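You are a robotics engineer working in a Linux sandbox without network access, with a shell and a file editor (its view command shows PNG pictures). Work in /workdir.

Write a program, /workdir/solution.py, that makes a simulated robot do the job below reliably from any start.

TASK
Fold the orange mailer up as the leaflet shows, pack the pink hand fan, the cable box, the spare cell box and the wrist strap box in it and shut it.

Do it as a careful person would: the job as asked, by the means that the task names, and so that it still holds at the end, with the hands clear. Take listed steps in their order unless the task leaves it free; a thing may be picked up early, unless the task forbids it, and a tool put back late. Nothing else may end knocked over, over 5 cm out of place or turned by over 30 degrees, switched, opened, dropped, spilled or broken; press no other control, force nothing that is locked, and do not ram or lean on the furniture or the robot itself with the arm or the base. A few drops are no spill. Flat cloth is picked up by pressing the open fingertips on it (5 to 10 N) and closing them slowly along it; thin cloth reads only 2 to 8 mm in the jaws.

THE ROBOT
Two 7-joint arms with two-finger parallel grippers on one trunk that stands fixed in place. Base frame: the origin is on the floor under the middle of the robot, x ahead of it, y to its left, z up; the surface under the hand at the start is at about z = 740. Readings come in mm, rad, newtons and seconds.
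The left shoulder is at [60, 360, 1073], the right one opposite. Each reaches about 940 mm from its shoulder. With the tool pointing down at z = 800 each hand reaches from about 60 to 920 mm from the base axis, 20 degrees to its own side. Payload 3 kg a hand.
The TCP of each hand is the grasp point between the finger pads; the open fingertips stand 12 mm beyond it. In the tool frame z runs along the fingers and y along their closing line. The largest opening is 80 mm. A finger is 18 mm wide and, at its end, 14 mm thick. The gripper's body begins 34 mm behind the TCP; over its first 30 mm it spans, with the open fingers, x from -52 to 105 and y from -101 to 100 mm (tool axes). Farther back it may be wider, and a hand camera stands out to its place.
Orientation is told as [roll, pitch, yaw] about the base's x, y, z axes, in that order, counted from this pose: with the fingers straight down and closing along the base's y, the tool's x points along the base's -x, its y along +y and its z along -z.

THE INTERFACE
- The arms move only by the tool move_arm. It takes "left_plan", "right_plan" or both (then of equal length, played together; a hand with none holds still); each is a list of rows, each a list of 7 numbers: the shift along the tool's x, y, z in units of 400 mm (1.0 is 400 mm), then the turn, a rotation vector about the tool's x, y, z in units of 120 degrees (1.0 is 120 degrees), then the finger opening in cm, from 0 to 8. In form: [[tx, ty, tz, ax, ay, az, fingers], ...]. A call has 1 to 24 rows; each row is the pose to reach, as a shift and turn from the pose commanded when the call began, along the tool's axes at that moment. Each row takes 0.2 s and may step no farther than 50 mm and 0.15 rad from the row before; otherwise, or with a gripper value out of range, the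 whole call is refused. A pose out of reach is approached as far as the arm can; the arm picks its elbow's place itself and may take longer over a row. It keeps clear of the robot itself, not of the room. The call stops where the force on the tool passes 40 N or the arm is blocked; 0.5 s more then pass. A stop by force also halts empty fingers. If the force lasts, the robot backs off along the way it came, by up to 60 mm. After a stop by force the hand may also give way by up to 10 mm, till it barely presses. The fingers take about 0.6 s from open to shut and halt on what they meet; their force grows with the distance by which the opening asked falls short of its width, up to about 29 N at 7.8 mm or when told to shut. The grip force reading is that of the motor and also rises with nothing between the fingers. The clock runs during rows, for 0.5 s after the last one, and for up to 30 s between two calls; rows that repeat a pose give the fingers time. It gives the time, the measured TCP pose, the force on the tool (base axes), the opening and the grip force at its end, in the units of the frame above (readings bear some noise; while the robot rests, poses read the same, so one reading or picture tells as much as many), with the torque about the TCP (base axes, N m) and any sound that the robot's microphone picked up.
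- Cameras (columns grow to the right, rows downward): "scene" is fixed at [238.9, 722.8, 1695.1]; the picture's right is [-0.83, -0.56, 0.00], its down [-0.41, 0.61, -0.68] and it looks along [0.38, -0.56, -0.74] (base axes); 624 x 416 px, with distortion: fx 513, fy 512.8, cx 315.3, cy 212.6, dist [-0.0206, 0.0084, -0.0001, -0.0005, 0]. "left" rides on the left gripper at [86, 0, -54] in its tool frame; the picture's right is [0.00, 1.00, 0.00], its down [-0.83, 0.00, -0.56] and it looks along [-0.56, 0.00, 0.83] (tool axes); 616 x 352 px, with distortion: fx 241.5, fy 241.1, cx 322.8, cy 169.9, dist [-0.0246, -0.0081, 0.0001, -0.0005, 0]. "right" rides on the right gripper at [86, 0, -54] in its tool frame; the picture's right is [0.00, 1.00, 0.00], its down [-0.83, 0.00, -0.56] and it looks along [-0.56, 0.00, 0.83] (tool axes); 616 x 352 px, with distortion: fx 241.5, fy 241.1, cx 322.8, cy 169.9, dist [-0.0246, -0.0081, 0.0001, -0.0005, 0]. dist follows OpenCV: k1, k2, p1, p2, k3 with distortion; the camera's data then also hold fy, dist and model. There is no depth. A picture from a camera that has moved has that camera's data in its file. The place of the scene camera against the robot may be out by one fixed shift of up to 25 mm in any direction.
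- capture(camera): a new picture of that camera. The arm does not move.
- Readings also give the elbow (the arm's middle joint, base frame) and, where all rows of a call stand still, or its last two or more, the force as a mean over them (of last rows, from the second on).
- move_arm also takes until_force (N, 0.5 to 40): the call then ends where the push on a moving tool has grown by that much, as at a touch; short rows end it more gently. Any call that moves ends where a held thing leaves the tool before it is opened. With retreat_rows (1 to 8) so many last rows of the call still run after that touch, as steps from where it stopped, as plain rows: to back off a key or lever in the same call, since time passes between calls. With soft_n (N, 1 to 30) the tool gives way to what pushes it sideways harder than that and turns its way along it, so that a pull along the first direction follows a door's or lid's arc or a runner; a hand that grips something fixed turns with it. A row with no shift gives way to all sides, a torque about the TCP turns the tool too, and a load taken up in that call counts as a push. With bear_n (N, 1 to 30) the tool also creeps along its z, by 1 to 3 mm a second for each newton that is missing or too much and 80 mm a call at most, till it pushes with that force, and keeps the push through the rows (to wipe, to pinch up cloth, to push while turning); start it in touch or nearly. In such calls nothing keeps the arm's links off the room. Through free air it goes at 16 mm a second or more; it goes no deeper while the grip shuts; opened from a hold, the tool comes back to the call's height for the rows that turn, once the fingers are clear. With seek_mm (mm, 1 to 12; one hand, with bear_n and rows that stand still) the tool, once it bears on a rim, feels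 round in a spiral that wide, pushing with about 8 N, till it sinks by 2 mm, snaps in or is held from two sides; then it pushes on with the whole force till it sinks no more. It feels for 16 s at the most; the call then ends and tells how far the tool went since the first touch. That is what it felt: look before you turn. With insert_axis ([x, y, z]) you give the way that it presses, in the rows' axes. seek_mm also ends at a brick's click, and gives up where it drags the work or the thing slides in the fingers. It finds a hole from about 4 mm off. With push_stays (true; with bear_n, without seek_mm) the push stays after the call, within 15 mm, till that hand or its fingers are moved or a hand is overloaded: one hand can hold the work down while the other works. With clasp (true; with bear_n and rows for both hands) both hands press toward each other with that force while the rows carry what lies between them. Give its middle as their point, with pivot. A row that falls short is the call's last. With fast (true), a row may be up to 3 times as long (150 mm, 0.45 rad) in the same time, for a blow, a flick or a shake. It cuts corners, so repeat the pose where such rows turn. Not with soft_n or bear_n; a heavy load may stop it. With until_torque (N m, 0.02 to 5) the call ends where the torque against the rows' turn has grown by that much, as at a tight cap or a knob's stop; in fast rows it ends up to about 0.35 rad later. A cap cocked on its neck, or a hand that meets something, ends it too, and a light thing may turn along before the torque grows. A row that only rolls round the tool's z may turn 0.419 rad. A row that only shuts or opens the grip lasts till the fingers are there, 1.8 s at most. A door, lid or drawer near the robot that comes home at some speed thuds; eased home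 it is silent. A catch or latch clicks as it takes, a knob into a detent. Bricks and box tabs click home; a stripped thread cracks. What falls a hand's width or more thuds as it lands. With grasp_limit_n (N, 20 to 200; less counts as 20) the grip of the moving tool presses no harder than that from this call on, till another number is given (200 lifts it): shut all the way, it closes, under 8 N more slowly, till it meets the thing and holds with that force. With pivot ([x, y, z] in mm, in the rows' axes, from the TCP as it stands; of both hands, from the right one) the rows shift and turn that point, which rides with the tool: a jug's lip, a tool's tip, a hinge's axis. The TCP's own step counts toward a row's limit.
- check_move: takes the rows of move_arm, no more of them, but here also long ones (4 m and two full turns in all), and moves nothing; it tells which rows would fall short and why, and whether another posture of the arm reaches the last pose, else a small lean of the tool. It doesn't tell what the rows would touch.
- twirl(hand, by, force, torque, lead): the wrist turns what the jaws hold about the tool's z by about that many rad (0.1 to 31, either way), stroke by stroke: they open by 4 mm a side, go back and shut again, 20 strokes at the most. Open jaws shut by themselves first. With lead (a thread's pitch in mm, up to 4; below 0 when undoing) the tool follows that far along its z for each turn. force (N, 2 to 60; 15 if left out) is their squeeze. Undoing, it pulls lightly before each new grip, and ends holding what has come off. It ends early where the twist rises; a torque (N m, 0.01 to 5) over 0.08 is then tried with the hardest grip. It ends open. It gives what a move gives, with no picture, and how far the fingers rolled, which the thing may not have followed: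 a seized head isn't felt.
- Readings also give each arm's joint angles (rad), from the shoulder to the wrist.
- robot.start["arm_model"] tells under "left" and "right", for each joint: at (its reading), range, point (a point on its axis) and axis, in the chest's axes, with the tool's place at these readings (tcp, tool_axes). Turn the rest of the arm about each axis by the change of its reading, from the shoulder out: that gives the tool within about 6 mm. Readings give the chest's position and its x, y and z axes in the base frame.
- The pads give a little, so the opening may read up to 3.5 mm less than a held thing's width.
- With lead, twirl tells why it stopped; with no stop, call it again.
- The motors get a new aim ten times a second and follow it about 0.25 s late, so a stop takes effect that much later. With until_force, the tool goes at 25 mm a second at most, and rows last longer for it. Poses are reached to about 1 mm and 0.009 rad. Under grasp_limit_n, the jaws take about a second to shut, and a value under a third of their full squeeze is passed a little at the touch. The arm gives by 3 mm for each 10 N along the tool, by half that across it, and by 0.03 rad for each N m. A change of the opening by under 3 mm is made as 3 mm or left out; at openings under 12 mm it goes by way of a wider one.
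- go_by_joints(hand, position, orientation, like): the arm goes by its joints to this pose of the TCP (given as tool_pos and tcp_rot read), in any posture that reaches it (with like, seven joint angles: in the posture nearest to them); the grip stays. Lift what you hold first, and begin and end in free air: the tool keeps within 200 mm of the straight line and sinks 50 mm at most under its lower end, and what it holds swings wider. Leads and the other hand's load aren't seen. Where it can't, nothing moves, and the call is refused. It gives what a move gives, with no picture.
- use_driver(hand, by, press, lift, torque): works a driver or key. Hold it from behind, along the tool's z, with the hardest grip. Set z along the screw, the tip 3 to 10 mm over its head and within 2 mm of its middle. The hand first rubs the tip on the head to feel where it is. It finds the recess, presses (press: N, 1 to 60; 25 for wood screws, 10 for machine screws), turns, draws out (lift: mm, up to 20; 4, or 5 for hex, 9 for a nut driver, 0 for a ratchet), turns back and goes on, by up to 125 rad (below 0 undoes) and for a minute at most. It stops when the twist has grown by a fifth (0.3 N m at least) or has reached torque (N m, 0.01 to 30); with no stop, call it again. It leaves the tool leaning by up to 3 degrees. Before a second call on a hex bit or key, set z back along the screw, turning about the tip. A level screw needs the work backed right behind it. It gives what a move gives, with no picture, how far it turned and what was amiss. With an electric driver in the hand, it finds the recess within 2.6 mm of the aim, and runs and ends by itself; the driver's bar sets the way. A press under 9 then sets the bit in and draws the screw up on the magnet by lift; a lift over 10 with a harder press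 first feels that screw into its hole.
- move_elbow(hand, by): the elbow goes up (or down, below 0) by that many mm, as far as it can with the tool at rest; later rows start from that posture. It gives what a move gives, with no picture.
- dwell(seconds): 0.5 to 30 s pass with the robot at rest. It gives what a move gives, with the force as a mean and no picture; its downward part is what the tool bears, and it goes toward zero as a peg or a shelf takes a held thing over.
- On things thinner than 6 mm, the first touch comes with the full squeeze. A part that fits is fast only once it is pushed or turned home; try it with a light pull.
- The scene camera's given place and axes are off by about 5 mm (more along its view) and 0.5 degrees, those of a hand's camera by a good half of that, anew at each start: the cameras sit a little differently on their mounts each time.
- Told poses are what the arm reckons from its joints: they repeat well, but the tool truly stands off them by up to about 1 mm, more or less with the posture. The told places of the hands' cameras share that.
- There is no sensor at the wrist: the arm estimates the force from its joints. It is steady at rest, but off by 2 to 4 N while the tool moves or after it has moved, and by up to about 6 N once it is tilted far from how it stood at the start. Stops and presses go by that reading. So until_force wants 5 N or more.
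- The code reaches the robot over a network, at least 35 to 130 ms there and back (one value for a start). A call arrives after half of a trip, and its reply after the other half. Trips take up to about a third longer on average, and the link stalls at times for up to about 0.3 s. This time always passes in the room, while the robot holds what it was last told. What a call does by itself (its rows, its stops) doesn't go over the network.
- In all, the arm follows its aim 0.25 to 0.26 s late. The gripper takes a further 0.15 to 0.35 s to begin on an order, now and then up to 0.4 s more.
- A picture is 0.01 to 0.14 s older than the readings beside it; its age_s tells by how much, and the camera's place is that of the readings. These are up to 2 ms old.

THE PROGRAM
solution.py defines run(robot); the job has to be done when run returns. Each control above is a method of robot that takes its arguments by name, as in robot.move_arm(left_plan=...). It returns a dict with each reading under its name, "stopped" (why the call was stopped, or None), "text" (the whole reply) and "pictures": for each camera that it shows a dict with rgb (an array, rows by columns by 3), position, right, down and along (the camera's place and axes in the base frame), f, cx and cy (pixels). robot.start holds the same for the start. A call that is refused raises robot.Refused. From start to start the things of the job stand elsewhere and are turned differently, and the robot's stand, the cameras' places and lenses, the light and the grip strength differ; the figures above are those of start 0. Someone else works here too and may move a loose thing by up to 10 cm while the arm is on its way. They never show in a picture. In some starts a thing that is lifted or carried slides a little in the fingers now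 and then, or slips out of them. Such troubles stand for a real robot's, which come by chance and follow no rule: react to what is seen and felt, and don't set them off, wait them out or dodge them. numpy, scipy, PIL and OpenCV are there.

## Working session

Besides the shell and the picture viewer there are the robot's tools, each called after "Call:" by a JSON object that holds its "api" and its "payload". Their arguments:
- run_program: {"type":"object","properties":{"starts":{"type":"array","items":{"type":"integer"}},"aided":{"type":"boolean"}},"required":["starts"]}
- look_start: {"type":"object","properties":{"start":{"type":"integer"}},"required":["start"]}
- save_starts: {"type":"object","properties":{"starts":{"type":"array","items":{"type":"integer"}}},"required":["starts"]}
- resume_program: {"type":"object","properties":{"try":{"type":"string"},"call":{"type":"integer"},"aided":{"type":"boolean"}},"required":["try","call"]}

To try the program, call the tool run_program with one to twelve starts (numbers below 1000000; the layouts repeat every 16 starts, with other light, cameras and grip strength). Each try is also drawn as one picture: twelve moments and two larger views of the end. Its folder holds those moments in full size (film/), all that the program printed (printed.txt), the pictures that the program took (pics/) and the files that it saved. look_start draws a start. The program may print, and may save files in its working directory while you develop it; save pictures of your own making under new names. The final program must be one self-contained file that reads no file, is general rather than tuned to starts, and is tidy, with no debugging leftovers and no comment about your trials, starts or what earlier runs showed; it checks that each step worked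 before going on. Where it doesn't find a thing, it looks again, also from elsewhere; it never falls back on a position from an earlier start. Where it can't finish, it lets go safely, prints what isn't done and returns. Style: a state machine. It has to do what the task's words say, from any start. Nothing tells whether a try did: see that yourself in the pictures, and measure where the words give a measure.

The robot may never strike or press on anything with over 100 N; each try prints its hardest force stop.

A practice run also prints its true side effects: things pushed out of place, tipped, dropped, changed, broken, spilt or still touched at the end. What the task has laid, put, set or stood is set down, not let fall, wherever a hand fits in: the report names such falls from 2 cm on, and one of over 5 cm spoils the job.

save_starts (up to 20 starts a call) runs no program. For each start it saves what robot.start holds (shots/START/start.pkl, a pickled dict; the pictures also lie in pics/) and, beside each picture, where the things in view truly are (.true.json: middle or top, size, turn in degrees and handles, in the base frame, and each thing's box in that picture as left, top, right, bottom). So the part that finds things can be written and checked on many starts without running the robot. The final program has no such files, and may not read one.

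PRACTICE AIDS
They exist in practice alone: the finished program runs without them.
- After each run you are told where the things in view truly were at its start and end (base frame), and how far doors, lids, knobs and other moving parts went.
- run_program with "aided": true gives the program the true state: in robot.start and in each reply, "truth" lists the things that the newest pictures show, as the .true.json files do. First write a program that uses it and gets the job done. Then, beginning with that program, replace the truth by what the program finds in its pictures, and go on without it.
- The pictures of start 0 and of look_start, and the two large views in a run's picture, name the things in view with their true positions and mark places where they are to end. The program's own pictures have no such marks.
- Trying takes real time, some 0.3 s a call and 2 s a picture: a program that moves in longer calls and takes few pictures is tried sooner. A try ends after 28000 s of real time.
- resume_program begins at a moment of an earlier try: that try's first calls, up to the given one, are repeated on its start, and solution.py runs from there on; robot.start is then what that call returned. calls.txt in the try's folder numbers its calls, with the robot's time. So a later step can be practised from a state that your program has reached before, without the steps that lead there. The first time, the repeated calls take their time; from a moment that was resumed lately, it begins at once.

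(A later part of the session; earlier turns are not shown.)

```bash
cd /workdir/dev; cat motion.py model.py
```

```text
import re

import numpy as np
from scipy.spatial.transform import Rotation

HANDS = ("left", "right")
SIDES = (1, -1)
TABLE_Z = 740.0
TIP = 12.0                                   # fingertips beyond the TCP
SHOULDER = {"left": np.array([60.0, 360.0]), "right": np.array([60.0, -360.0])}
TOOL_DOWN = np.diag([-1.0, 1.0, -1.0])
UP = np.array([0.0, 0.0, 1.0])


class StepFailed(Exception):
    """A step did not have its effect; the state machine decides what follows."""


def sind(a):
    return np.sin(np.radians(a))


def cosd(a):
    return np.cos(np.radians(a))


def vec(*v):
    return np.array(v, float)


def unit(v):
    return np.asarray(v, float) / np.linalg.norm(v)


def turn(axis, degrees):
    return Rotation.from_rotvec(unit(axis) * np.radians(degrees)).as_matrix()


def wrap(degrees, period=360.0):
    return (degrees + period / 2) % period - period / 2


def sweep(a, b, step):
    """Values from a (left out) to b, no farther apart than step."""
    return np.linspace(a, b, max(1, int(np.ceil(abs(b - a) / step))) + 1)[1:]


class Pose:
    """A TCP pose in the base frame, with the opening of the jaws in mm."""

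    def __init__(self, p, R, gap):
        self.p, self.R, self.gap = np.array(p, float), R, float(gap)

    def moved(self, shift):
        return Pose(self.p + shift, self.R, self.gap)

    def opened(self, gap):
        return Pose(self.p, self.R, gap)

    def turned(self, axis, degrees):
        return Pose(self.p, self.R @ turn(axis, degrees), self.gap)

    def at_height(self, z):
        return self.moved(UP * (TABLE_Z + z - self.p[2]))


def spare_reach(hand, pose):
    """How much farther, in mm, the arm could stretch at this pose."""
    wrist = pose.p - 210 * pose.R[:, 2] - np.r_[SHOULDER[hand], 1073.0]
    along = wrist @ pose.R[:, 2]
    return 715 - np.hypot(np.sqrt(wrist @ wrist - along ** 2) - 88, along)


def comfortable(hand, pose, spare):
    """Whether a pose with the fingers roughly down leaves the arm stretch, room and wrist twist."""
    mirror = 1 if hand == "right" else -1
    wrist = (pose.p - 210 * pose.R[:, 2])[:2] - SHOULDER[hand]
    bearing = mirror * np.degrees(np.arctan2(wrist[1], wrist[0]))
    yaw = 90 + wrap(mirror * np.degrees(np.arctan2(-pose.R[1, 0], -pose.R[0, 0])) - 90)
    radius = np.linalg.norm(wrist)
    bent_back = np.degrees(np.arccos(min(1, -pose.R[2, 2]))) * (pose.R[:2, 2] @ wrist > 0)
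    return (spare_reach(hand, pose) > spare and radius > 303 + spare / 2 and wrist[0] > 170 + spare
            and bent_back < radius / 10 - 3 and -80 < yaw < 260 and -105 < yaw - bearing < 195)


class Frame:
    """A frame on the table top. With side -1 it is mirrored, so that one
    description of a fold serves both halves of the mailer and both hands."""

    def __init__(self, x, y, yaw, side=1):
        self.x, self.y, self.yaw, self.side = x, y, yaw, side
        self.origin = vec(x, y, TABLE_Z)
        self.axes = turn(UP, yaw) @ np.diag([side, 1.0, 1.0])
        self.worker, self.helper = HANDS[::-side]

    def on(self, side):
        return Frame(self.x, self.y, self.yaw, side)

    def point(self, p):
        return self.origin + np.asarray(p, float) @ self.axes.T

    def direction(self, d):
        return self.axes @ np.asarray(d, float)

    def local(self, p):
        return (np.asarray(p, float) - self.origin) @ self.axes

    def pose(self, p, fingers, camera, gap, across=0.0, along=TIP):
        """The pose whose tool point (0, across, along) lies at p."""
        z = unit(self.direction(fingers))
        x = self.direction(camera)
        x = unit(x - z * (x @ z))
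        R = np.column_stack([x, np.cross(z, x), z])
        return Pose(self.point(p) - R @ vec(0, self.side * across, along), R, gap)


class Arms:
    """Absolute moves of both arms on top of the robot's relative rows."""

    def __init__(self, robot):
        self.robot, self.reading = robot, robot.start
        self.aim = {hand: self.pose(hand) for hand in HANDS}
        self.clicks = 0
        self.trails = {}                     # the way that each loaded hand has come

    def pose(self, hand):
        R = Rotation.from_euler("xyz", self.reading[hand + "_tcp_rot"]).as_matrix() @ TOOL_DOWN
        return Pose(self.reading[hand + "_tool_pos"], R, np.clip(self.gap(hand), 0, 80))

    def gap(self, hand):
        return self.reading[hand + "_grip_width"]

    def force(self, hand):
        return np.array(self.reading[hand + "_contact_force"])

    def holds(self, hand):
        return self.reading[hand + "_grasp_force"] > 3.5 and self.gap(hand) > self.aim[hand].gap + 1

    def go(self, hand, path, **options):
        return self.together({hand: path}, **options)

    def together(self, paths, step=40.0, swing=0.14, **options):
        """Lead hands through their waypoints in step; step and swing bound one row."""
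        paths = {h: p if isinstance(p, list) else [p] for h, p in paths.items()}
        rows = {h: [self.aim[h]] for h in paths}
        for i in range(max(map(len, paths.values()))):
            legs = {h: (rows[h][-1], p[min(i, len(p) - 1)]) for h, p in paths.items()}
            turns = {h: Rotation.from_matrix(a.R.T @ b.R).as_rotvec() for h, (a, b) in legs.items()}
            count = max(max(np.linalg.norm(b.p - a.p) / step, np.linalg.norm(turns[h]) / swing)
                        for h, (a, b) in legs.items())
            for t in sweep(0, 1, 1 / max(count, 1)):
                for h, (a, b) in legs.items():
                    R = a.R @ Rotation.from_rotvec(turns[h] * t).as_matrix()
                    rows[h].append(Pose(a.p + (b.p - a.p) * t, R, b.gap))
        for first in range(1, max(map(len, rows.values())), 24):
            aims = dict(self.aim)
            stop = self._play({h: r[first:first + 24] for h, r in rows.items()}, options)
            row = re.search(r"row (\d+)", stop or "")
            done = first + (int(row.group(1)) if row else 1 if stop else 24)
            for hand, trail in self.trails.items():
                trail += rows.get(hand, [])[first:done - bool(stop)]
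            if stop and "held thing" in stop and not self.trails:
                rest = {h: rows[h][min(done, len(rows[h]) - 1):] if h in rows else aims[h] for h in HANDS}
                return self.together(rest, step, swing, **options)
            if stop:
                raise StepFailed(stop)

    def _play(self, rows, options):
        plans = {}
        for hand, poses in rows.items():
            a = self.aim[hand]
            plans[hand + "_plan"] = [
                np.r_[a.R.T @ (b.p - a.p) / 400,
                      Rotation.from_matrix(a.R.T @ b.R).as_rotvec() / np.radians(120),
                      b.gap / 10].tolist() for b in poses]
        self._take(self.robot.move_arm(**plans, **options))
        self.aim.update({hand: poses[-1] for hand, poses in rows.items()})
        if self.reading["stopped"]:
            self._settle(HANDS)
            return self.reading["stopped"]
        short = re.findall(r"(left|right) hand out of reach\D*(\d+)", self.reading["text"])
        if short:
            self.aim.update({hand: poses[int(short[0][1]) - 1] for hand, poses in rows.items()})
            self._settle([hand for hand, _ in short])
            return f"row {short[0][1]} was out of reach"

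    def _take(self, reading):
        self.reading = reading
        self.clicks += sum(line.count("click") for line in re.findall(r"heard:.*", reading["text"]))

    def _settle(self, hands):
        for hand in hands:
            self.aim[hand] = self.pose(hand).opened(self.aim[hand].gap)

    def unwind(self, hand, pose):
        """If the shoulder has wound itself up, come to this pose again in the plain, elbow-up posture."""
        if abs(self.reading[hand + "_joint angles"][2]) < 1.2:
            return
        rot = Rotation.from_matrix(pose.R @ TOOL_DOWN).as_euler("xyz")
        mirror = 1 if hand == "right" else -1
        bearing = mirror * np.arctan2(*(pose.p[:2] - SHOULDER[hand])[::-1])
        like = [bearing, 0.3, 0.0, 2.3, 0.0, 0.6, bearing - mirror * rot[2]]
        self._take(self.robot.go_by_joints(hand=hand, position=pose.p.tolist(), orientation=rot.tolist(), like=like))
        self.aim[hand] = pose.opened(self.aim[hand].gap)

    def jaws(self, hand, gap):
        self.go(hand, self.aim[hand].opened(gap))

    def release(self, hand, gap=30):
        """Open, and twist a little so that no card clings to a pad."""
        free = self.aim[hand].opened(gap)
        self.go(hand, free)
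        self.go(hand, [free.turned(UP, 10), free.turned(UP, 10), free])

    def wait(self, seconds):
        while seconds >= 0.5:
            self._take(self.robot.dwell(seconds=min(seconds, 30)))
            seconds -= 30

    def press(self, hand, touch, depth):
        """Ease down on a level surface met at the pose touch, and aim depth mm into it."""
        self.go(hand, touch.moved(6 * UP), step=14)
        self.bear_down(hand, touch, depth)

    def bear_down(self, hand, touch, depth):
        """The arm gives way outward as it presses, so its aim is also drawn toward the shoulder."""
        inward = np.r_[unit(SHOULDER[hand] - touch.p[:2]), 0]
        self.go(hand, [touch, touch.moved((0.37 * inward - UP) * depth)], step=2)

    def rise(self, height):
        self.together({hand: aim.at_height(max(height, aim.p[2] - TABLE_Z)) for hand, aim in self.aim.items()}, step=25)

    def back_off(self):
        """Put back what is carried, let go and draw the hands out of the work, the one that presses last."""
        trails, self.trails = self.trails, {}
        for hand, trail in trails.items():
            if self.holds(hand):
                self.go(hand, trail[::-1], step=12)
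        for hand in sorted(HANDS, key=lambda hand: self.force(hand)[2]):
            self.jaws(hand, max(self.pose(hand).gap, min(self.gap(hand) + 16, 50)))
            fingers = self.aim[hand].R[:, 2]
            self.go(hand, self.aim[hand].moved(10 * UP - fingers * (140 if fingers[2] > -0.5 else 45)), step=10)
        self.rise(300)

    def true_aims(self):
        """In free air each hand stands where it is told to, whatever stops have done to its aim."""
        self._settle([hand for hand in HANDS if np.linalg.norm(self.pose(hand).p - self.aim[hand].p) > 2.5])
from collections import namedtuple
from motion import *
# ---------------------------------------------------------------- the things

CARD = 3.0


def slab(outline, low, high):
    """The corners of an upright convex prism."""
    return np.array([(x, y, z) for z in (low, high) for x, y in outline], float)


def rectangle(x0, x1, y0, y1):
    return [(x0, y0), (x1, y0), (x1, y1), (x0, y1)]


def die_cut():
    """The blank's panels as name: (parent, point on the crease, crease axis, corners).
    X runs along the base's long side and Y toward the lid; side panels carry their side."""
    tuck = [(97.5, 278.7), (97.5, 327), (94.5, 337), (87, 344.5), (77, 347.3)]
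    ear = [(110, 72), (175.3, 72), (175.3, 126), (150, 139.5), (110, 142)]
    wing = [(102.3, 146), (120, 150), (135.5, 160.5), (150, 176), (167.7, 204), (167.7, 248.5), (102.3, 272)]
    panels = {"base": (None, (0, 0), (1, 0), rectangle(-113.2, 113.2, -69, 69)),
              "front": ("base", (0, -69), (-1, 0), rectangle(-110, 110, -144.6, -69)),
              "back": ("base", (0, 69), (1, 0), rectangle(-110, 110, 69, 144)),
              "lid": ("back", (0, 144), (1, 0), rectangle(-102.3, 102.3, 144, 278.7)),
              "tuck": ("lid", (0, 278.7), (1, 0), tuck + [(-x, y) for x, y in tuck[::-1]])}
    for s in SIDES:
        for name, parent, crease, outline in (
                ("front ear", "front", 110, [(x, -y) for x, y in ear]),
                ("back ear", "back", 110, ear),
                ("wing", "lid", 102.3, wing),
                ("outer", "base", 113.2, rectangle(113.2, 188.4, -70.5, 70.5)),
                ("rim", ("outer", s), 188.4, rectangle(188.4, 195, -68, 68)),
                ("inner", ("rim", s), 195, [(195, -66.5), (268.7, -63.7), (268.7, 63.7), (195, 66.5)])):
            panels[name, s] = (parent, (s * crease, 0), (0, -s), [(s * x, y) for x, y in outline])
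    return {name: (parent, vec(*crease, CARD / 2), vec(*axis, 0), slab(outline, 0, CARD))
            for name, (parent, crease, axis, outline) in panels.items()}


PANELS = die_cut()
SIDE_WALL = ("outer", "rim", "inner", "back ear", "front ear")
PLACE = ("x", "y", "yaw")
Grip = namedtuple("Grip", "tips camera width squeeze packs")


class Thing(dict):
    """What is known of a thing: its place on the table and the figures of its shape."""

    def frame(self, side=1):
        return Frame(self["x"], self["y"], self["yaw"], side)

    def but(self, changes):
        return type(self)({**self, **dict(changes)})

    def solids(self):
        frame = self.frame()
        return [frame.point(corners) + UP * self.get("z", 0) for corners in self.shape()]

    def bounds(self):
        """Boxes around the parts, in the thing's own frame."""
        return [(corners.min(0), corners.max(0)) for corners in self.shape()]

    def cloud(self):
        """Points spread over the tops of the parts."""
        points = [(x, y, high[2] + self.get("z", 0)) for low, high in self.bounds()
                  for x in (low[0], *sweep(low[0], high[0], 15)) for y in (low[1], *sweep(low[1], high[1], 15))]
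        return self.frame().point(points)


class Mailer(Thing):
    """Also holds the angle of every crease, under the name of the panel that it carries."""

    def shape(self):
        placed = {None: (np.eye(3), np.zeros(3))}
        for name, (parent, crease, axis, _) in PANELS.items():
            R, shift = placed[parent]
            folded = R @ turn(axis, self[name]) if self[name] else R
            placed[name] = folded, shift + (R - folded) @ crease
        return [panel[3] @ placed[name][0].T + placed[name][1] for name, panel in PANELS.items()]


class Carton(Thing):
    """A small box; its size is given as it lies: length, width, height."""

    period = 180

    def shape(self):
        length, width, height = self["size"]
        return [slab(rectangle(-length / 2, length / 2, -width / 2, width / 2), 0, height)]

    def postures(self):
        a, b, c = sorted(self["size"], reverse=True)
        return [self.but({"size": size}) for size in dict.fromkeys([(a, b, c), (a, c, b), (b, c, a)])]

    def grips(self):
        """The jaws stop just under the width, since the cartons are soft."""
        length, width, height = self["size"]
        return [Grip(vec(0, 0, max(7.5, height - 36)), vec(*camera, 0), span, span - 3, span == width)
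                for camera, span in (((1, 0), width), ((-1, 0), width), ((0, 1), length), ((0, -1), length))]


class Fan(Thing):
    """The fan lies on the rim of its head and the end of its handle, the head toward X."""

    period = 360

    def shape(self):
        ring = [(cosd(a), sind(a)) for a in range(0, 360, 20)]
        head = slab([(59 + 27.5 * c, 27.5 + 27.5 * s) for c, s in ring], -27.5, 27.5)
        handle = slab([(-86, 6), (-80, 0), (30, 8), (27, 47), (-82, 40), (-87, 34)], -10.7, 10.7)
        return [head[:, [0, 2, 1]], handle[:, [0, 2, 1]] + vec(0, self["offset"], 0)]

    def postures(self):
        return [self.but({"offset": offset}) for offset in (4.0, -4.0)]

    def grips(self):
        return [Grip(vec(-15, self["offset"], 31), vec(camera, 0, 0), 21.5, 0, camera < 0) for camera in SIDES]


GOODS = {"hand fan": Fan(colour="pink", offset=4.0),
         "spare cell box": Carton(colour="blue", size=(70, 24, 24)),
         "cable box": Carton(colour="white", size=(60, 36, 20)),
         "wrist strap box": Carton(colour="green", size=(50, 34, 18))}
```

```bash
cd /workdir/dev; cat sight.py scene.py
```

```text
import cv2
from scipy import ndimage
from model import *
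# ---------------------------------------------------------------- seeing

ANGLE_SPREAD = 20.0                          # how far a crease may be off its guess, degrees


def hull(pixels):
    return cv2.convexHull(pixels.astype(np.float32), returnPoints=False).ravel()


def sample(image, pixels, outside=0.0, order=1):
    return ndimage.map_coordinates(image, [pixels[..., 1], pixels[..., 0]], order=order, cval=outside)


class View:
    """An undistorted picture of a hand camera, with the hand's own parts masked."""

    def __init__(self, picture, tool, mount):
        self.focal, self.centre = vec(picture["f"], picture["fy"]), vec(picture["cx"], picture["cy"])
        lens = np.vstack([np.column_stack([np.diag(self.focal), self.centre]), UP])
        rgb = cv2.undistort(np.ascontiguousarray(picture["rgb"]), lens, np.array(picture["dist"]))
        self.rgb = cv2.GaussianBlur(rgb.astype(np.float32), (0, 0), 0.7)
        self.position = np.array(picture["position"], float)
        self.axes = np.column_stack([picture[name] for name in ("right", "down", "along")])
        self.mount, self.tints = mount, {}
        half = tool.gap / 2
        finger = vec((half - 5, 17), (half + 20, 17), (half + 36, -34), (half - 12, -34))
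        parts = [slab(finger * (s, 1), -14, 14)[:, [2, 0, 1]] for s in SIDES]
        parts.append(slab(rectangle(-25, 25, -150, 150), -50, -30))
        self.seen = 1 - self.draw([part @ tool.R.T + tool.p for part in parts])

    def project(self, points):
        local = ((points - self.position) @ self.axes - self.mount[:3]) @ cv2.Rodrigues(np.radians(self.mount[3:]))[0]
        return local[..., :2] / np.maximum(local[..., 2:], 10) * self.focal + self.centre

    def on_plane(self, pixel, height):
        ray = self.axes @ np.r_[(pixel - self.centre) / self.focal, 1]
        return self.position + ray * (TABLE_Z + height - self.position[2]) / min(ray[2], -1e-3)

    def draw(self, solids):
        image = np.zeros(self.rgb.shape[:2], np.float32)
        for pixels in map(self.project, solids):
            cv2.fillConvexPoly(image, np.round(pixels[hull(pixels)] * 8).astype(np.int32), 1.0, shift=3)
        return image

    def shows(self, thing):
        return sample(self.seen, self.project(np.vstack(thing.solids()))).min() > 0.5

    def tint(self, colour):
        """About 1 where a pixel has that colour and 0 on the grey table."""
        if colour not in self.tints:
            r, g, b = cv2.split(self.rgb)
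            if colour == "pale":
                least = self.rgb.min(2)
                value = (least / (cv2.medianBlur(least.astype(np.uint8), 151) + 1.0) - 1) / 0.8 * (b > 0.85 * g)
            elif colour == "white":
                value = self.tint("pale") * (self.rgb.min(2) > 0.8 * self.rgb.max(2))
            else:
                more, less, grey, full, gate = {"orange": (r, g, -0.03, 0.29, b < 0.97 * g),
                                                "pink": (r, g, -0.04, 0.18, b > 0.92 * g),
                                                "blue": (b, r, 0.05, 0.27, b > g),
                                                "green": (g, r, 0.03, 0.23, g > b)}[colour]
                value = ((more - less) / (more + less + 40) - grey) / (full - grey) * gate
            self.tints[colour] = np.clip(value, 0, 1).astype(np.float32)
        return self.tints[colour]

    def strength(self, colour):
        """Like tint, but print and gloss count as part of the goods."""
        return self.tint(colour) if colour in ("orange", "white") else np.maximum(self.tint(colour), self.tint("pale"))

    def overlap(self, thing, margin=5):
        """Pixels where the thing is expected and its colour is seen, and where either is."""
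        expected = self.draw(thing.solids())
        found = (self.strength(thing["colour"]) > 0.5) * cv2.dilate(expected, np.ones((2 * margin + 1,) * 2))
        return vec((expected * found * self.seen).sum(), (np.maximum(expected, found) * self.seen).sum())

    def match_outline(self, thing, search):
        """Pair points on the thing's expected outline with the edges of its colour nearby.
        Returns a function from the thing's corners to the weighted misses in pixels."""
        solids = thing.solids()
        corners = np.vstack(solids)
        ends, start = [], 0
        for pixels in map(self.project, solids):
            ring = hull(pixels)
            for i, j in zip(ring, np.roll(ring, -1)):
                count = min(int(np.linalg.norm(pixels[j] - pixels[i]) / 4), 40)
                ends += [(start + i, start + j, (k + 0.5) / count) for k in range(count)]
            start += len(pixels)
        i, j, t = np.array(ends).reshape(-1, 3).T
        i, j, t = i.astype(int), j.astype(int), t[:, None]
        along = self.project(corners[j]) - self.project(corners[i])
        outward = along[:, ::-1] * (1, -1) / np.linalg.norm(along, axis=1, keepdims=True)
        expected = self.project(corners[i] * (1 - t) + corners[j] * t)
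        steps = np.arange(-search - 1, search + 2)
        lines = expected[:, None] + steps[:, None] * outward[:, None]
        level = sample(self.strength(thing["colour"]), lines) - 0.5
        falls = (level[:, :-1] > 0) & (level[:, 1:] <= 0)
        offsets = np.where(falls, steps[:-1] + level[:, :-1] / np.maximum(-np.diff(level), 1e-6), np.inf)
        offset = offsets[np.arange(len(i)), np.abs(offsets).argmin(1)]
        use = (np.isfinite(offset) & (sample(self.seen, lines).min(1) > 0.9)
               & (sample(self.draw(solids), expected + 3 * outward) < 0.1))
        # Upright faces are often too dark to tell, so edges on the table count less.
        weight = np.where(np.minimum(corners[i, 2], corners[j, 2]) > TABLE_Z + 1, 1.0, 0.4)
        i, j, t, outward, weight = i[use], j[use], t[use], outward[use], weight[use]
        edge = expected[use] + offset[use, None] * outward
        return lambda c: weight * ((self.project(c[i] * (1 - t) + c[j] * t) - edge) * outward).sum(1)


def agreement(views, thing, margin=5):
    both, either = sum(view.overlap(thing, margin) for view in views)
    return both / max(either, 1)


def fit(views, thing, names=PLACE, mounts=(), searches=(12, 8, 5, 3, 3)):
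    """Refine the named figures of a thing, and the given camera mounts, from its outline."""
    spread = np.r_[np.full(len(names), ANGLE_SPREAD), np.tile([3, 3, 3, 0.4, 0.4, 0.4], len(mounts))]
    guess = np.r_[[thing[name] for name in names], np.zeros(6 * len(mounts))]

    def adopt(values):
        for mount, part in zip(mounts, values[len(names):].reshape(-1, 6)):
            mount[:] = part
        return thing.but(zip(names, values))

    def misses(values):
        corners = np.vstack(adopt(values).solids())
        return np.concatenate([match(corners) for match in matches])

    values = guess.copy()
    for search in searches:
        matches = [view.match_outline(adopt(values), search) for view in views]
        miss = misses(values)
        slope = np.column_stack([misses(values + step) - miss for step in 0.01 * np.eye(len(values))]) / 0.01
        change = np.zeros(len(values))
        for _ in range(4):
            weighted = slope.T / (1 + ((miss + slope @ change) / (search / 4)) ** 2)
            change = np.linalg.solve(weighted @ slope + np.diag(spread ** -2),
                                     (guess - values) / spread ** 2 - weighted @ miss)
        values += change
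    return adopt(values)


def search_place(views, mailer, radius, spin):
    """The place near the mailer's last one at which most of it falls on orange pixels."""
    points = np.array([0.85 * c + 0.15 * corners.mean(0) for corners in mailer.shape() for c in corners[len(corners) // 2:]])
    steps = np.arange(-radius, radius + 1, 14.0)
    shifts = np.stack(np.meshgrid(steps, steps, [0.0]), -1).reshape(-1, 1, 3)
    images = [cv2.blur(view.strength("orange") - 0.5, (7, 7)) * view.seen for view in views]
    found = []
    for yaw in mailer["yaw"] + np.arange(-spin, spin + 1, 5.0):
        placed = mailer.but({"yaw": yaw}).frame().point(points) + shifts
        score = sum(sample(image, view.project(placed), order=0).sum(1) for view, image in zip(views, images))
        dx, dy, _ = shifts[score.argmax(), 0]
        found.append(mailer.but(zip(PLACE, (mailer["x"] + dx, mailer["y"] + dy, yaw))))
    return max(found, key=lambda candidate: agreement(views, candidate, 30))


def find_good(views, good, plausible, whole=True):
    """The best match for one of the goods, in any posture, at a plausible spot; else None."""
    found = []
    size = np.ptp(np.vstack(good.postures()[0].shape()), axis=0)
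    for view in views:
        blobs = (view.tint(good["colour"]) * view.seen > 0.5).astype(np.uint8)
        blobs = cv2.morphologyEx(blobs, cv2.MORPH_OPEN, np.ones((3, 3)))
        _, _, stats, middles = cv2.connectedComponentsWithStats(cv2.morphologyEx(blobs, cv2.MORPH_CLOSE, np.ones((5, 5))))
        for area, middle in zip(stats[1:, cv2.CC_STAT_AREA], middles[1:]):
            spot = view.on_plane(middle, size[2] / 2)
            scale = view.focal[0] / ((spot - view.position) @ view.axes[:, 2])
            if not (0.2 < area / (size[0] * size[1] * scale ** 2) < 3.5 and plausible(spot)):
                continue
            for rank, posture in enumerate(good.postures()):
                turned = [posture.but(zip(PLACE, (*spot[:2], yaw))) for yaw in range(0, good.period, 20)]
                best = fit([view], max(turned, key=lambda t: view.overlap(t, 0)[0]), searches=(int(25 * scale) + 3, 6, 3))
                best = fit(views, best, searches=(4, 3))
                scores = sorted((agreement([v], best) for v in views if v.shows(best) or not whole), reverse=True)
                if scores and scores[0] > 0.65:
                    found.append((sum(scores[:2]) * (0.96 if rank else 1), best))
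    return max(found, key=lambda pair: pair[0], default=(0, None))[1]


class Ground:
    """A map of the table: its front edge and the distance to the nearest foreign thing."""

    CELL, CORNER, SHAPE = 5.0, vec(150, -750), (200, 300)

    def __init__(self, views, things):
        cells = np.stack(np.indices(self.SHAPE), -1) * self.CELL + self.CORNER
        points = np.dstack([cells, np.full(self.SHAPE, TABLE_Z)])
        middle = np.abs(cells - (570, -50)).max(2, where=[True, False], initial=0) < 150
        bare, other = np.zeros((2, *self.SHAPE), bool)
        for view in views:
            hidden = cv2.dilate(view.draw([solid for thing in things for solid in thing.solids()]), np.ones((9, 9)))
            pixels = view.project(points)
            seen = sample(view.seen * (1 - hidden), pixels) > 0.9
            r, g, b = (np.log(sample(cv2.blur(c, (3, 3)), pixels) + 5) for c in cv2.split(view.rgb))
            shade = np.dstack([r - g, b - g, g])
            off = shade - np.median(shade[seen & middle & (np.abs(cells[..., 1]) < 480)], 0)
            grey = np.linalg.norm(off / (0.1, 0.07, 0.55), axis=2) < 1
            bare |= seen & grey
            other |= seen & ~grey
        bare = ndimage.binary_opening(bare, iterations=2)
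        parts, _ = ndimage.label(bare)
        bare = np.isin(parts, parts[middle & bare])
        first = bare.argmax(0)
        sighted = bare.any(0) & other[first - 2, np.arange(self.SHAPE[1])]
        self.edge = self.CORNER[0] + self.CELL * np.median(first[sighted])
        past_edge = cells[..., 0] > self.edge + 20
        self.span = cells[0, (bare & past_edge & (cells[..., 0] < self.edge + 400)).sum(0) > 8, 1][[0, -1]]
        on_table = past_edge & (cells[..., 1] > self.span[0] + 15) & (cells[..., 1] < self.span[1] - 15)
        taken = ndimage.binary_opening(other & ~bare & on_table, iterations=2)
        self.dbg = bare, other, taken
        taken = np.maximum.accumulate(taken, 0)          # what is behind a thing is not known
        rim = cells[taken & ~ndimage.binary_erosion(taken, border_value=1)][::2]
        self.obstacles = np.column_stack([rim, np.full(len(rim), TABLE_Z + 150)])
        self.distance = ndimage.distance_transform_edt(~taken) * self.CELL

    def is_free(self, points, room):
        """Whether all points lie on the table with that much room around them."""
        x, y, _ = points.T
        return (x.min() > self.edge + room and self.span[0] + room / 2 < y.min() and y.max() < self.span[1] - room / 2
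                and sample(self.distance, ((points[:, :2] - self.CORNER) / self.CELL)[:, ::-1], order=0).min() > room)


def refit_mailer(views, mailer, expected):
    """The mailer's place and crease angles; those named in expected may have changed by any amount."""
    mailer = fit(views, mailer.but(expected), searches=(12, 8))
    for name, likely in expected.items():
        mailer = max((mailer.but({name: angle}) for angle in (likely, *range(0, 121, 12))),
                     key=lambda m: agreement(views, m, 30) - abs(m[name] - likely) / 30000)
    return fit(views, mailer, (*PLACE, *(name for name in PANELS if mailer[name])), searches=(8, 5, 3, 3))
from itertools import cycle
from sight import *
from fold import *


class Scene:
    """What the robot knows of the table, and the looks that keep it true."""

    def __init__(self, arms):
        self.arms = arms
        self.mounts = {hand: np.zeros(6) for hand in HANDS}
        self.middle = Frame(500, 0, -90)
        self.viewpoints = cycle([(0, 0), (110, 0), (50, 70), (170, 40)])
        self.mailer = self.ground = None
        self.goods, self.packed, self.latched = {}, {}, set()

    def view(self, hand):
        return View(self.arms.robot.capture(camera=hand)["pictures"][hand], self.arms.pose(hand), self.mounts[hand])

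    def both_sides(self, spot, fingers, camera):
        return {frame.worker: frame.pose(spot, fingers, camera, 80) for frame in map(self.middle.on, SIDES)}

    def rest_poses(self):
        """High on either side of the mailer, the cameras on it."""
        return self.both_sides((300, 20, 260), leaning(-OUT, 15), OUT)

    def views_from(self, poses):
        self.arms.together({hand: [pose, pose] for hand, pose in poses.items()})
        self.arms.true_aims()
        return [self.view(hand) for hand in poses]

    def wide_views(self):
        """Pictures of the whole table, taken from other places each time."""
        x, y = next(self.viewpoints)
        return (self.views_from(self.both_sides((230 + x, y - 100, 330), -UP, -REAR)) + self.views_from(self.rest_poses())
                + self.views_from(self.both_sides((250 + x, y + 60, 330), -UP, REAR)))

    def survey(self):
        """Find the flat blank, true the cameras on it, and find the goods and the free table."""
        views = self.wide_views()
        blank = Mailer(dict.fromkeys(PANELS, 0.0), colour="orange", x=self.middle.x + 40, y=self.middle.y, yaw=0)
        blank = fit(views, search_place(views[:2], blank, 294, 180))
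        blank = fit(views, blank, mounts=list(self.mounts.values()), searches=(6, 4, 3, 3))
        if agreement(views, blank) < 0.9:
            raise StepFailed("no flat mailer is in sight")
        self.find_goods(views, GOODS)
        self.ground = Ground(views[:2] + views[4:], [blank, *self.goods.values()])
        self.mailer = blank

    def find_goods(self, views, names):
        for name in names:
            found = find_good(views, GOODS[name], lambda p: 200 < p[0] < 920 and abs(p[1]) < 700)
            if found:
                self.goods[name] = found

    def track(self, expected):
        """Look at the mailer from rest; expected holds the likely angles of the creases just worked on."""
        self.middle = Frame(np.clip(self.mailer["x"], 470, 580), np.clip(self.mailer["y"], -110, 60), -90)
        views = self.views_from(self.rest_poses())
        self.mailer = refit_mailer(views, self.mailer, expected)
        self.latched = {side for side in self.latched if self.mailer["outer", side] > 78}
        self.mailer.update({(name, side): 90 for name in SIDE_WALL for side in self.latched})

    def confirm(self, hand):
        """Make sure, just before touching it, that the mailer is still where it was."""
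        views = [self.view(hand)]
        shift = fit(views, self.mailer).frame().origin - self.mailer.frame().origin
        if np.linalg.norm(shift) > 9 or agreement(views, self.mailer, 30) < 0.75:
            raise StepFailed("the mailer has been moved")
```

```bash
cd /workdir/dev; cat fold.py
```

```text
from model import *
# ---------------------------------------------------------------- folding
# Poses are given in the mailer's frame, mirrored so that X points to the working hand.
# Card springs back by almost half, so each crease is bent well past square and held.

OUT, REAR = vec(1, 0, 0), vec(0, 1, 0)
WALL, RIM = 76.5, 78.2                       # heights of the front and the side walls
DOUBLE_WALL = 9.4


def leaning(toward, degrees):
    """A finger direction, tipped from straight down."""
    return toward * sind(degrees) - UP * cosd(degrees)


def upright(frame, p, camera=-REAR, gap=80):
    return frame.pose(p, -UP, camera, gap)


def pin_pose(frame, spot, toward, gap):
    """Fingertips on the flat blank, the hand leaning away from the work."""
    return frame.pose((*spot, CARD + 9 * sind(21)), leaning(toward, 21), -toward, gap)


class Rake:
    """Both fingers side by side, swinging a panel about its crease with their flanks."""

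    GAP = 50

    def __init__(self, frame, crease, inward, length):
        self.frame, self.crease, self.inward, self.length = frame, vec(*crease, 0), inward, length

    def pose(self, u, z, lean=0.0, skew=0.0, roll=0.0):
        """The leading edge of the tips lies u inside the crease and z over the table."""
        Q = turn(UP, skew) @ turn(self.inward, -roll) @ turn(np.cross(self.inward, UP), lean)
        ahead = Q @ self.inward
        return self.frame.pose(self.crease + self.inward * u + UP * z - 9 * ahead, Q @ -UP, -ahead, self.GAP)

    def at(self, angle, lean, depth, push):
        """The pose that holds the panel at this angle, the tips depth mm past its free edge."""
        out, inner = vec(-cosd(angle), sind(angle)), vec(sind(angle), cosd(angle))
        edge = vec(0, CARD / 2) + out * self.length - inner * CARD / 2
        slope = min(lean, 90 - angle)
        return self.pose(*(edge + depth * vec(sind(slope), -cosd(slope)) + push * vec(cosd(lean), sind(lean))), lean)

    def hover(self, z):
        return self.pose(-self.length - 10, z)

    def walk_under(self, arms, push, lean):
        """Get the fingertips lower than the cut edge of a flat panel: one finger lifts the
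        edge a little by friction, the other steps in beside it. Returns the shift felt."""
        hand, inward, u = self.frame.worker, self.frame.direction(self.inward), -self.length
        skew, roll = np.degrees(vec(4.0, 7.0) / (self.GAP + 28))
        arms.go(hand, self.pose(u - 10, 6, 0, skew), step=20)
        idle = arms.force(hand)
        arms.go(hand, [self.pose(u - 10, z, 0, skew) for z in (2, -2)], step=1.2)
        over_table = (arms.force(hand) - idle)[2] > 1.5
        z = floor = arms.pose(hand).p[2] - TABLE_Z - TIP + 0.4 if over_table else 0.6
        arms.go(hand, [self.pose(u - 10, z, 0, skew), self.pose(u - 1, z, 0, skew)], step=2.5)
        u -= 1
        for _ in range(7):
            lack = push + (arms.force(hand) - idle) @ inward
            z -= arms.pose(hand).p[2] - TABLE_Z - TIP - floor
            if lack < 1.0:
                break
            u += min(3.0, lack / 2.2)
            arms.go(hand, self.pose(u, z, 0, skew), step=1.5)
        else:
            raise StepFailed("the fingers found no edge to push on")
        felt = (arms.pose(hand).p - self.pose(-self.length - 1.3, 0).p) @ inward
        arms.go(hand, [self.pose(u, z + 3.5, 0, skew, roll), self.pose(u + 2, z + 3.5, 0, 0, roll),
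                       self.pose(u + 0.5, z + 3.5, 0, -skew, roll), self.pose(u + 3, z + 7.5, 0.85 * lean, -skew),
                       self.pose(u + 4, z + 7.5, lean)], step=2)
        if (idle - arms.force(hand)) @ inward < 0.4 * push:
            raise StepFailed("the edge slipped off the fingers")
        return inward * felt + UP * floor


class Flap:
    """An end panel of the flat blank: it is raked upright and then serves as a handle."""

    def __init__(self, name, crease, length, inset, overbend, seconds, enough):
        self.name, self.crease, self.length, self.inset = name, crease, length, inset
        self.overbend, self.seconds, self.enough = overbend, seconds, enough
        self.inward = -np.sign(crease) * REAR

    def rake(self, frame):
        return Rake(frame, (12, self.crease), self.inward, self.length)

    def raked(self, frame, angle, slack=0.0):
        return self.rake(frame).at(angle, np.interp(angle, [10, 40, 95, 148], [8, 16, 19, 30]),
                                   np.interp(angle, [10, 45, 80], [5, 6, 13]), np.interp(angle, [10, 30], [5, 3]) - slack)

    def pinned(self, frame):
        return pin_pose(frame, (-12, self.crease + self.inward[1] * self.inset), -self.inward, 80)

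    def handle(self, frame, camera, angle=93, gap=0):
        rising = UP * sind(angle) - self.inward * cosd(angle)
        return frame.pose(vec(25, self.crease, CARD / 2) + (self.length - 41) * rising, -rising, camera * OUT, gap)

    def fold(self, scene, frame):
        arms, worker, helper = scene.arms, frame.worker, frame.helper
        rake, pin, angle = self.rake(frame), self.pinned(frame), scene.mailer[self.name]
        start = rake.hover(0) if angle < 10 else self.raked(frame, angle, slack=20)
        arms.together({helper: [pin.at_height(130), pin.at_height(45)], worker: [start.at_height(130), start.moved(40 * UP)]})
        scene.confirm(worker)
        arms.press(helper, pin, 11)
        if angle < 10:
            felt = rake.walk_under(arms, push=12, lean=8)
        else:
            felt = np.zeros(3)
            arms.go(worker, start, step=10)
        angles = [a for a in (*sweep(10, 45, 4), *sweep(45, self.overbend, 7)) if a > angle]
        arms.go(worker, [self.raked(frame, a).moved(felt) for a in angles], step=10)
        arms.wait(self.seconds)
        arms.go(worker, [self.raked(frame, a).moved(felt) for a in sweep(self.overbend, 52, 9)])
        arms.rise(130)


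FLAPS = (Flap("front", crease=-69, length=75.6, inset=115, overbend=148, seconds=12, enough=76),
         Flap("tuck", crease=278.7, length=68.6, inset=87, overbend=122, seconds=3, enough=52))


def slide(scene, flap, camera, frames):
    """Draw the mailer over the table by a raised flap."""
    arms, hand = scene.arms, frames[0].worker
    grip = flap.handle(frames[0], camera, max(scene.mailer[flap.name], 82), 70)
    arms.go(hand, [grip.at_height(170), grip.at_height(105)])
    scene.confirm(hand)
    arms.go(hand, grip, step=10)
    arms.jaws(hand, 0)
    if not 1.5 < arms.gap(hand) < 6:
        raise StepFailed("the flap is not in the jaws")
    arms.go(hand, [flap.handle(frame, camera) for frame in frames], step=12, swing=0.06)
    scene.mailer.update(x=frames[-1].x, y=frames[-1].y, yaw=frames[-1].yaw)
    arms.release(hand, 70)
    arms.go(hand, arms.aim[hand].at_height(170), step=25)


def tuck_grip(frame, angle, tuck, gap=0):
    """The hold on the tuck with back wall and lid at one angle; tuck counts from the table."""
    rising = vec(0, cosd(tuck), sind(tuck))
    return frame.pose(vec(-15, 69 + 209.4 * cosd(angle), CARD / 2 + 209.4 * sind(angle)) + 27 * rising, -rising, OUT, gap)


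def fold_back_wall(scene, frame):
    """Lift back wall and lid by the tuck, then push them over from behind."""
    arms, worker, helper = scene.arms, frame.worker, frame.helper

    def behind(radius, angle, gap, lean):
        spot = vec(45, 69, CARD / 2) + turn(OUT, angle) @ vec(0, radius, -CARD / 2)
        return frame.pose(spot, leaning(-REAR, lean), OUT, gap, across=14 + gap / 2)

    def at_root(angle):
        return behind(66, angle, 80, np.interp(angle, [125, 150], [16, 8]))

    pin = pin_pose(frame, (-181, 0), OUT, 60)
    arms.go(helper, [pin.moved(frame.direction((-70, 0, 90))), pin.at_height(40)])
    scene.confirm(helper)
    arms.press(helper, pin, 9)
    angle = scene.mailer["back"]
    if angle < 35:
        grip = tuck_grip(frame, angle, 97, 80)
        arms.go(worker, grip.moved(75 * UP))
        arms.go(worker, grip, step=10)
        arms.jaws(worker, 0)
        if not 1.5 < arms.gap(worker) < 6:
            raise StepFailed("the tuck is not in the jaws")
        arms.go(worker, [tuck_grip(frame, a, np.interp(a, [0, 60, 128], [97, 120, 86])) for a in sweep(angle, 128, 5)])
        arms.wait(3)
        arms.go(worker, [tuck_grip(frame, a, np.interp(a, [68, 100, 128], [70, 98, 86])) for a in sweep(128, 68, 5)])
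        arms.release(worker, 50)
        scene.mailer.update(back=62, tuck=2)
        angle = 62
        arms.go(worker, upright(frame, (0, 203, 263), OUT, 50))
    arms.go(worker, [behind(305, angle - 4.5, 0, 0), behind(270, angle - 7, 0, 0)])
    arms.go(worker, [behind(np.interp(a, [60, 110], [258, 250]), a, np.interp(a, [70, 120], [0, 80]),
                            np.interp(a, [60, 125], [0, 16])) for a in sweep(angle - 7, 125, 6)])
    arms.go(worker, [behind(r, 125, 80, 16) for r in sweep(250, 66, 20)] + [at_root(a) for a in sweep(125, 151, 3)])
    arms.wait(12)
    arms.go(worker, [at_root(a) for a in sweep(151, 125, 5)] + [behind(r, 125, 80, 16) for r in sweep(66, 250, 25)]
            + [behind(250, a, 80, np.interp(a, [90, 125], [0, 16])) for a in sweep(125, 78, 6)])
    arms.together({worker: [arms.aim[worker].moved(60 * UP), upright(frame, (250, 60, 300), OUT)],
                   helper: [pin.moved(frame.direction((-20, 0, 30))), pin.moved(frame.direction((-90, 0, 110)))]})


def clamp_pose(frame, lift, gap):
    """The helper's hold on the front wall: in the jaws, its top edge under the palm."""
    return frame.pose((-80, -69, WALL - 43.5 + lift), leaning(OUT, 6), -OUT, gap)


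def take_clamp(scene, frame):
    arms, helper = scene.arms, frame.helper
    arms.go(helper, [upright(frame, (-240, -75, 170), -OUT, 50), clamp_pose(frame, 70, 50)])
    scene.confirm(frame.worker)
    arms.go(helper, clamp_pose(frame, 12, 50), step=12)
    arms.jaws(helper, 14)
    arms.go(helper, clamp_pose(frame, 1, 14), step=3)
    arms.jaws(helper, 0)
    if not 1.5 < arms.gap(helper) < 6:
        raise StepFailed("the front wall is not in the jaws")
    arms.bear_down(helper, clamp_pose(frame, 0, 0), 9)


def drop_clamp(arms, frame):
    arms.jaws(frame.helper, 30)
    arms.go(frame.helper, clamp_pose(frame, 6, 30))
    arms.release(frame.helper)
    arms.go(frame.helper, [clamp_pose(frame, 70, 30), upright(frame, (-240, -75, 170), -OUT, 30)])


def ear_pose(frame, end, angle, slack=0.0):
    """The inner face of one finger on an ear; end is 1 for the back ear and -1 for the front."""
    def along(a):
        return vec(cosd(a), -end * sind(a), 0)

    heading = np.clip(angle, 0 if end > 0 else 35, 90)
    lean = np.interp(angle, [0, 20, 45], [27, 22, 10]) if end > 0 else 0
    gap = np.interp(angle, [40, 90], [80 if end > 0 else 36, 20])
    radius = np.interp(angle, [0, 35, 90, 125], [47 if end > 0 else 54, 47, 46, 53])
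    Q = turn(REAR, np.interp(angle, [80, 120], [0, 10]))
    spot = vec(110, end * 71, 42) + radius * along(angle) + (CARD / 2 + slack) * along(angle - 90) + 9 * along(heading)
    return frame.pose(spot - gap / 2 * Q @ along(heading - 90), Q @ leaning(-along(heading), lean), end * along(heading), gap)


def fold_ears(scene, frame):
    """Turn the two ears of one side in, the back one first."""
    arms, worker = scene.arms, frame.worker
    take_clamp(scene, frame)
    for end, slack, approach in ((1, 20, [(40, 0, 60), (40, 0, 0)]), (-1, 16, [(0, 0, 45)])):
        start = ear_pose(frame, end, 0, slack)
        arms.go(worker, [start.moved(frame.direction(shift)) for shift in approach] + [start], step=25)
        arms.go(worker, [ear_pose(frame, end, a) for a in sweep(-5, 138, 8)])
        arms.wait(5)
        arms.go(worker, [ear_pose(frame, end, a) for a in sweep(138, 70, 10)] + [ear_pose(frame, end, 70).moved(45 * UP)])
    arms.go(worker, upright(frame, (240, -60, 130), gap=30))
    drop_clamp(arms, frame)


def fold_side(scene, frame):
    """Raise a side wall, roll it over the ears and press its tabs home. Tells whether they clicked."""
    arms, worker = scene.arms, frame.worker
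    rake = Rake(frame, (113.2, 0), -OUT, 155)

    def raked(angle):
        return rake.at(angle, np.interp(angle, [4, 15, 30], [10, 24, 30]), np.interp(angle, [4, 20], [5, 16]), 4)

    def hand(x, z, gap, roll=0.0, pitch=5.0):
        """The inner corner of the outer fingertip lies at x, z."""
        Q = turn(OUT, pitch) @ turn(REAR, roll)
        return frame.pose(vec(x, 0, z) - Q @ OUT * gap / 2, Q @ -UP, Q @ -REAR, gap)

    def raising(angle):
        return hand(113.2 + 151 * cosd(angle) - np.interp(angle, [20, 80], [5, 2]), 151 * sind(angle) - 20.5,
                    np.interp(angle, [30, 70], [80, 45]), np.interp(angle, [20, 80], [14, 10]), np.interp(angle, [20, 80], [0, 5]))

    def on_inner_wall(bend, distance):
        rim = vec(113.2 - 6.6 * sind(bend / 2), 76.7 + 6.6 * cosd(bend / 2))
        return rim + distance * vec(-sind(bend), cosd(bend)) + CARD / 2 * vec(cosd(bend), sind(bend))

    def astride(inner_x, z, outer_x, roll):
        gap = (outer_x - inner_x) / cosd(roll)
        return hand(outer_x, z - gap * sind(roll), gap, roll)

    def rolling(bend):
        distance = min(np.interp(bend, [80, 130], [52, 62]), 41 / max(sind(bend - 90), 0.1))
        return astride(*on_inner_wall(bend, distance), np.interp(bend, [78, 95, 110], [134, 130, 115.5]),
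                       np.interp(bend, [100, 135], [10, 0]))

    take_clamp(scene, frame)
    clamp = arms.aim[frame.helper]
    angle, curl = scene.mailer["outer", frame.side], sum(scene.mailer[name, frame.side] for name in ("rim", "inner"))
    if angle < 15:
        arms.go(worker, rake.hover(40))
        felt = rake.walk_under(arms, push=6, lean=10)
        arms.go(worker, [raked(a).moved(felt) for a in (*sweep(4, 24, 2.5), *sweep(24, 58, 5))])
        arms.wait(2)
        arms.go(worker, [raked(a).moved(felt) for a in sweep(58, 15, 8)] + [rake.pose(-175, 40), rake.pose(-175, 100)])
    if curl < 60:
        arms.go(worker, [hand(285, 100, 80, 14, 0), hand(285, 35, 80, 14, 0)])
        arms.go(worker, [raising(a) for a in sweep(20, 95, 5)])
        arms.go(worker, [hand(*on_inner_wall(bend, 44), 34, 10) for bend in sweep(15, 88, 7)])
        x, z = on_inner_wall(88, 44)
        arms.go(worker, hand(x, z, 0, 10))
        arms.go(worker, [astride(x + 3 + t * (54 - x), z + 16, x + 3 + t * (131 - x), 10) for t in np.linspace(0, 1, 7)])
        arms.go(worker, [rolling(bend) for bend in sweep(76, 112, 4)])
    else:
        arms.go(worker, [hand(215, 130, 80, 40), hand(200, 48, 80, 40)], step=25)
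        arms.go(worker, [hand(114.7 + 64 * cosd(a), max(48, 64 * sind(a)), 80, 40) for a in sweep(30, 90, 6)], step=8)
    arms.go(worker, [rolling(bend) for bend in (*sweep(108, 136, 4), *sweep(136, 156, 2.5))], step=8)
    arms.go(worker, hand(115, 36, 18), step=3)
    clicks, pressed = arms.clicks, hand(114.7, 25.5, DOUBLE_WALL)
    for pinch in (DOUBLE_WALL, 7, 5.5, 4, 4):
        try:
            arms.go(worker, [hand(114.7, 36.5, pinch)] * 5, step=2)
            arms.jaws(worker, DOUBLE_WALL)
            arms.go(worker, pressed, step=1.5)
            # Rocking lets the pinched wall slide between the pads.
            arms.go(worker, [pressed.turned(REAR, a) for a in (2.5, -2.5, 2.5, -2.5, 0)], swing=0.03)
        except StepFailed:                   # both hands still hold on, so nothing has shifted
            arms.go(frame.helper, clamp, step=2)
        if arms.clicks > clicks:
            break
    arms.go(worker, hand(114.7, 40, 7.5).opened(36), step=5)
    arms.release(worker, 36)
    arms.go(worker, [arms.aim[worker].moved(70 * UP), upright(frame, (280, -30, 150), gap=36)])
    drop_clamp(arms, frame)
    return arms.clicks > clicks


def fold_wing(scene, frame):
    """Poke a wing of the upright lid forward while the helper's palm holds the box down."""
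    arms, worker, helper = scene.arms, frame.worker, frame.helper

    def poking(angle, slack=0.0):
        x = 102.3 + 48 * cosd(angle) + CARD / 2 * sind(angle)
        y = 69 - 48 * sind(angle) + CARD / 2 * cosd(angle) + slack + np.interp(angle, [80, 100], [14, 0])
        gap = max(0, 73 - y)
        return frame.pose((x, y + gap / 2, 157), leaning(-OUT, 78), -UP, gap)

    out, aside = frame.direction(OUT), upright(frame, (280, 0, 170), OUT, 0)
    way = [upright(frame, p) for p in ((-290, -50, 130), (-2, -87, WALL + 29), (-2, -84, WALL - 31))]
    arms.together({helper: way[:2], worker: [aside, poking(0, 18).moved(50 * out)]})
    scene.confirm(helper)
    arms.together({helper: way[2], worker: poking(0, 18)}, step=15)
    arms.press(helper, upright(frame, (-2, -81, WALL - 46)), 10)
    arms.go(worker, [poking(a) for a in sweep(-5, 146, 6)])
    arms.wait(10)
    arms.go(worker, [poking(a) for a in sweep(146, 100, 10)] + [poking(100).moved(100 * out)])
    arms.together({worker: aside, helper: way[1::-1]})


def shut_lid(scene, frame):
    """Crease the tuck, lower the lid, steer the tuck in behind the front wall and press the lid home."""
    arms, worker, helper = scene.arms, frame.worker, frame.helper

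    def ray(slope):
        return vec(0, -cosd(slope), sind(slope))

    def ridge(slope):
        return vec(-25, 69, WALL) + 134.7 * ray(slope)

    def fork(tuck, gap, radius=27):
        return frame.pose(ridge(slope) + radius * ray(slope - tuck), -ray(slope - tuck), OUT, gap)

    def lowering(slope):
        spot = ridge(slope) - np.interp(slope, [30, 80], [21, 12]) * ray(slope) + CARD / 2 * ray(slope + 90)
        return frame.pose(spot, leaning(-REAR, np.interp(slope, [30, 80], [30, 8])), OUT, 0, across=14)

    def astride(slope, tuck, gap=None):
        """One fingertip on the lid and the other on the tuck."""
        on_lid = ridge(slope) - 35 * ray(slope) + CARD / 2 * ray(slope + 90)
        span = ridge(slope) + 44 * ray(slope - tuck) + CARD / 2 * ray(slope - tuck + 90) - on_lid
        gap = gap or np.linalg.norm(span)
        return frame.pose(on_lid, np.cross(OUT, span), OUT, gap, across=-gap / 2)

    slope, tuck = 90 - scene.mailer["lid"], scene.mailer["tuck"]
    hold = frame.pose((-109, -5, RIM + 8.8), leaning(OUT, 78), UP, 80)
    way = [upright(frame, (-300, -20, 200)), upright(frame, (-280, 0, 170), OUT), hold.moved(frame.direction((-60, 0, 40)))]
    arms.go(helper, way)
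    scene.confirm(worker)
    arms.go(helper, [hold.moved(frame.direction((-20, 0, 15))), hold.moved(12 * UP)], step=15)
    arms.press(helper, hold, 10)
    if slope > 70:
        arms.go(worker, [upright(frame, (260, 60, 315), OUT), fork(tuck, 80, 95)])
        arms.go(worker, fork(tuck, 80), step=15)
        arms.jaws(worker, 5)
        arms.go(worker, [fork(a, 5) for a in sweep(tuck, 100, 5)])
        arms.wait(8)
        arms.go(worker, [fork(a, 5) for a in sweep(100, 58, 7)])
        arms.jaws(worker, 30)
        arms.go(worker, [fork(58, 30, 90), fork(20, 30, 90)])
    arms.go(worker, [lowering(slope + 10).moved(40 * UP), lowering(slope + 10)])
    arms.go(worker, [lowering(a) for a in sweep(slope + 10, 30, 4)])
    arms.jaws(worker, 78)
    arms.go(worker, [astride(30, 0, 78), astride(35, 40)], step=12)
    arms.go(worker, [astride(35, a) for a in sweep(40, 112, 4.5)])
    arms.go(worker, [astride(a, 112) for a in sweep(35, 25, 1.5)])
    arms.go(worker, [astride(24, a) for a in sweep(112, 50, 8)])
    arms.go(worker, [astride(a, 2 * a, 70) for a in sweep(24, 1, 1.5)])
    arms.go(worker, arms.aim[worker].moved(-9 * UP), step=1.5)
    arms.wait(12)
    arms.go(worker, arms.aim[worker].moved(30 * UP), step=5)
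    arms.together({worker: arms.aim[worker].moved(80 * UP), helper: way[::-1]})
```

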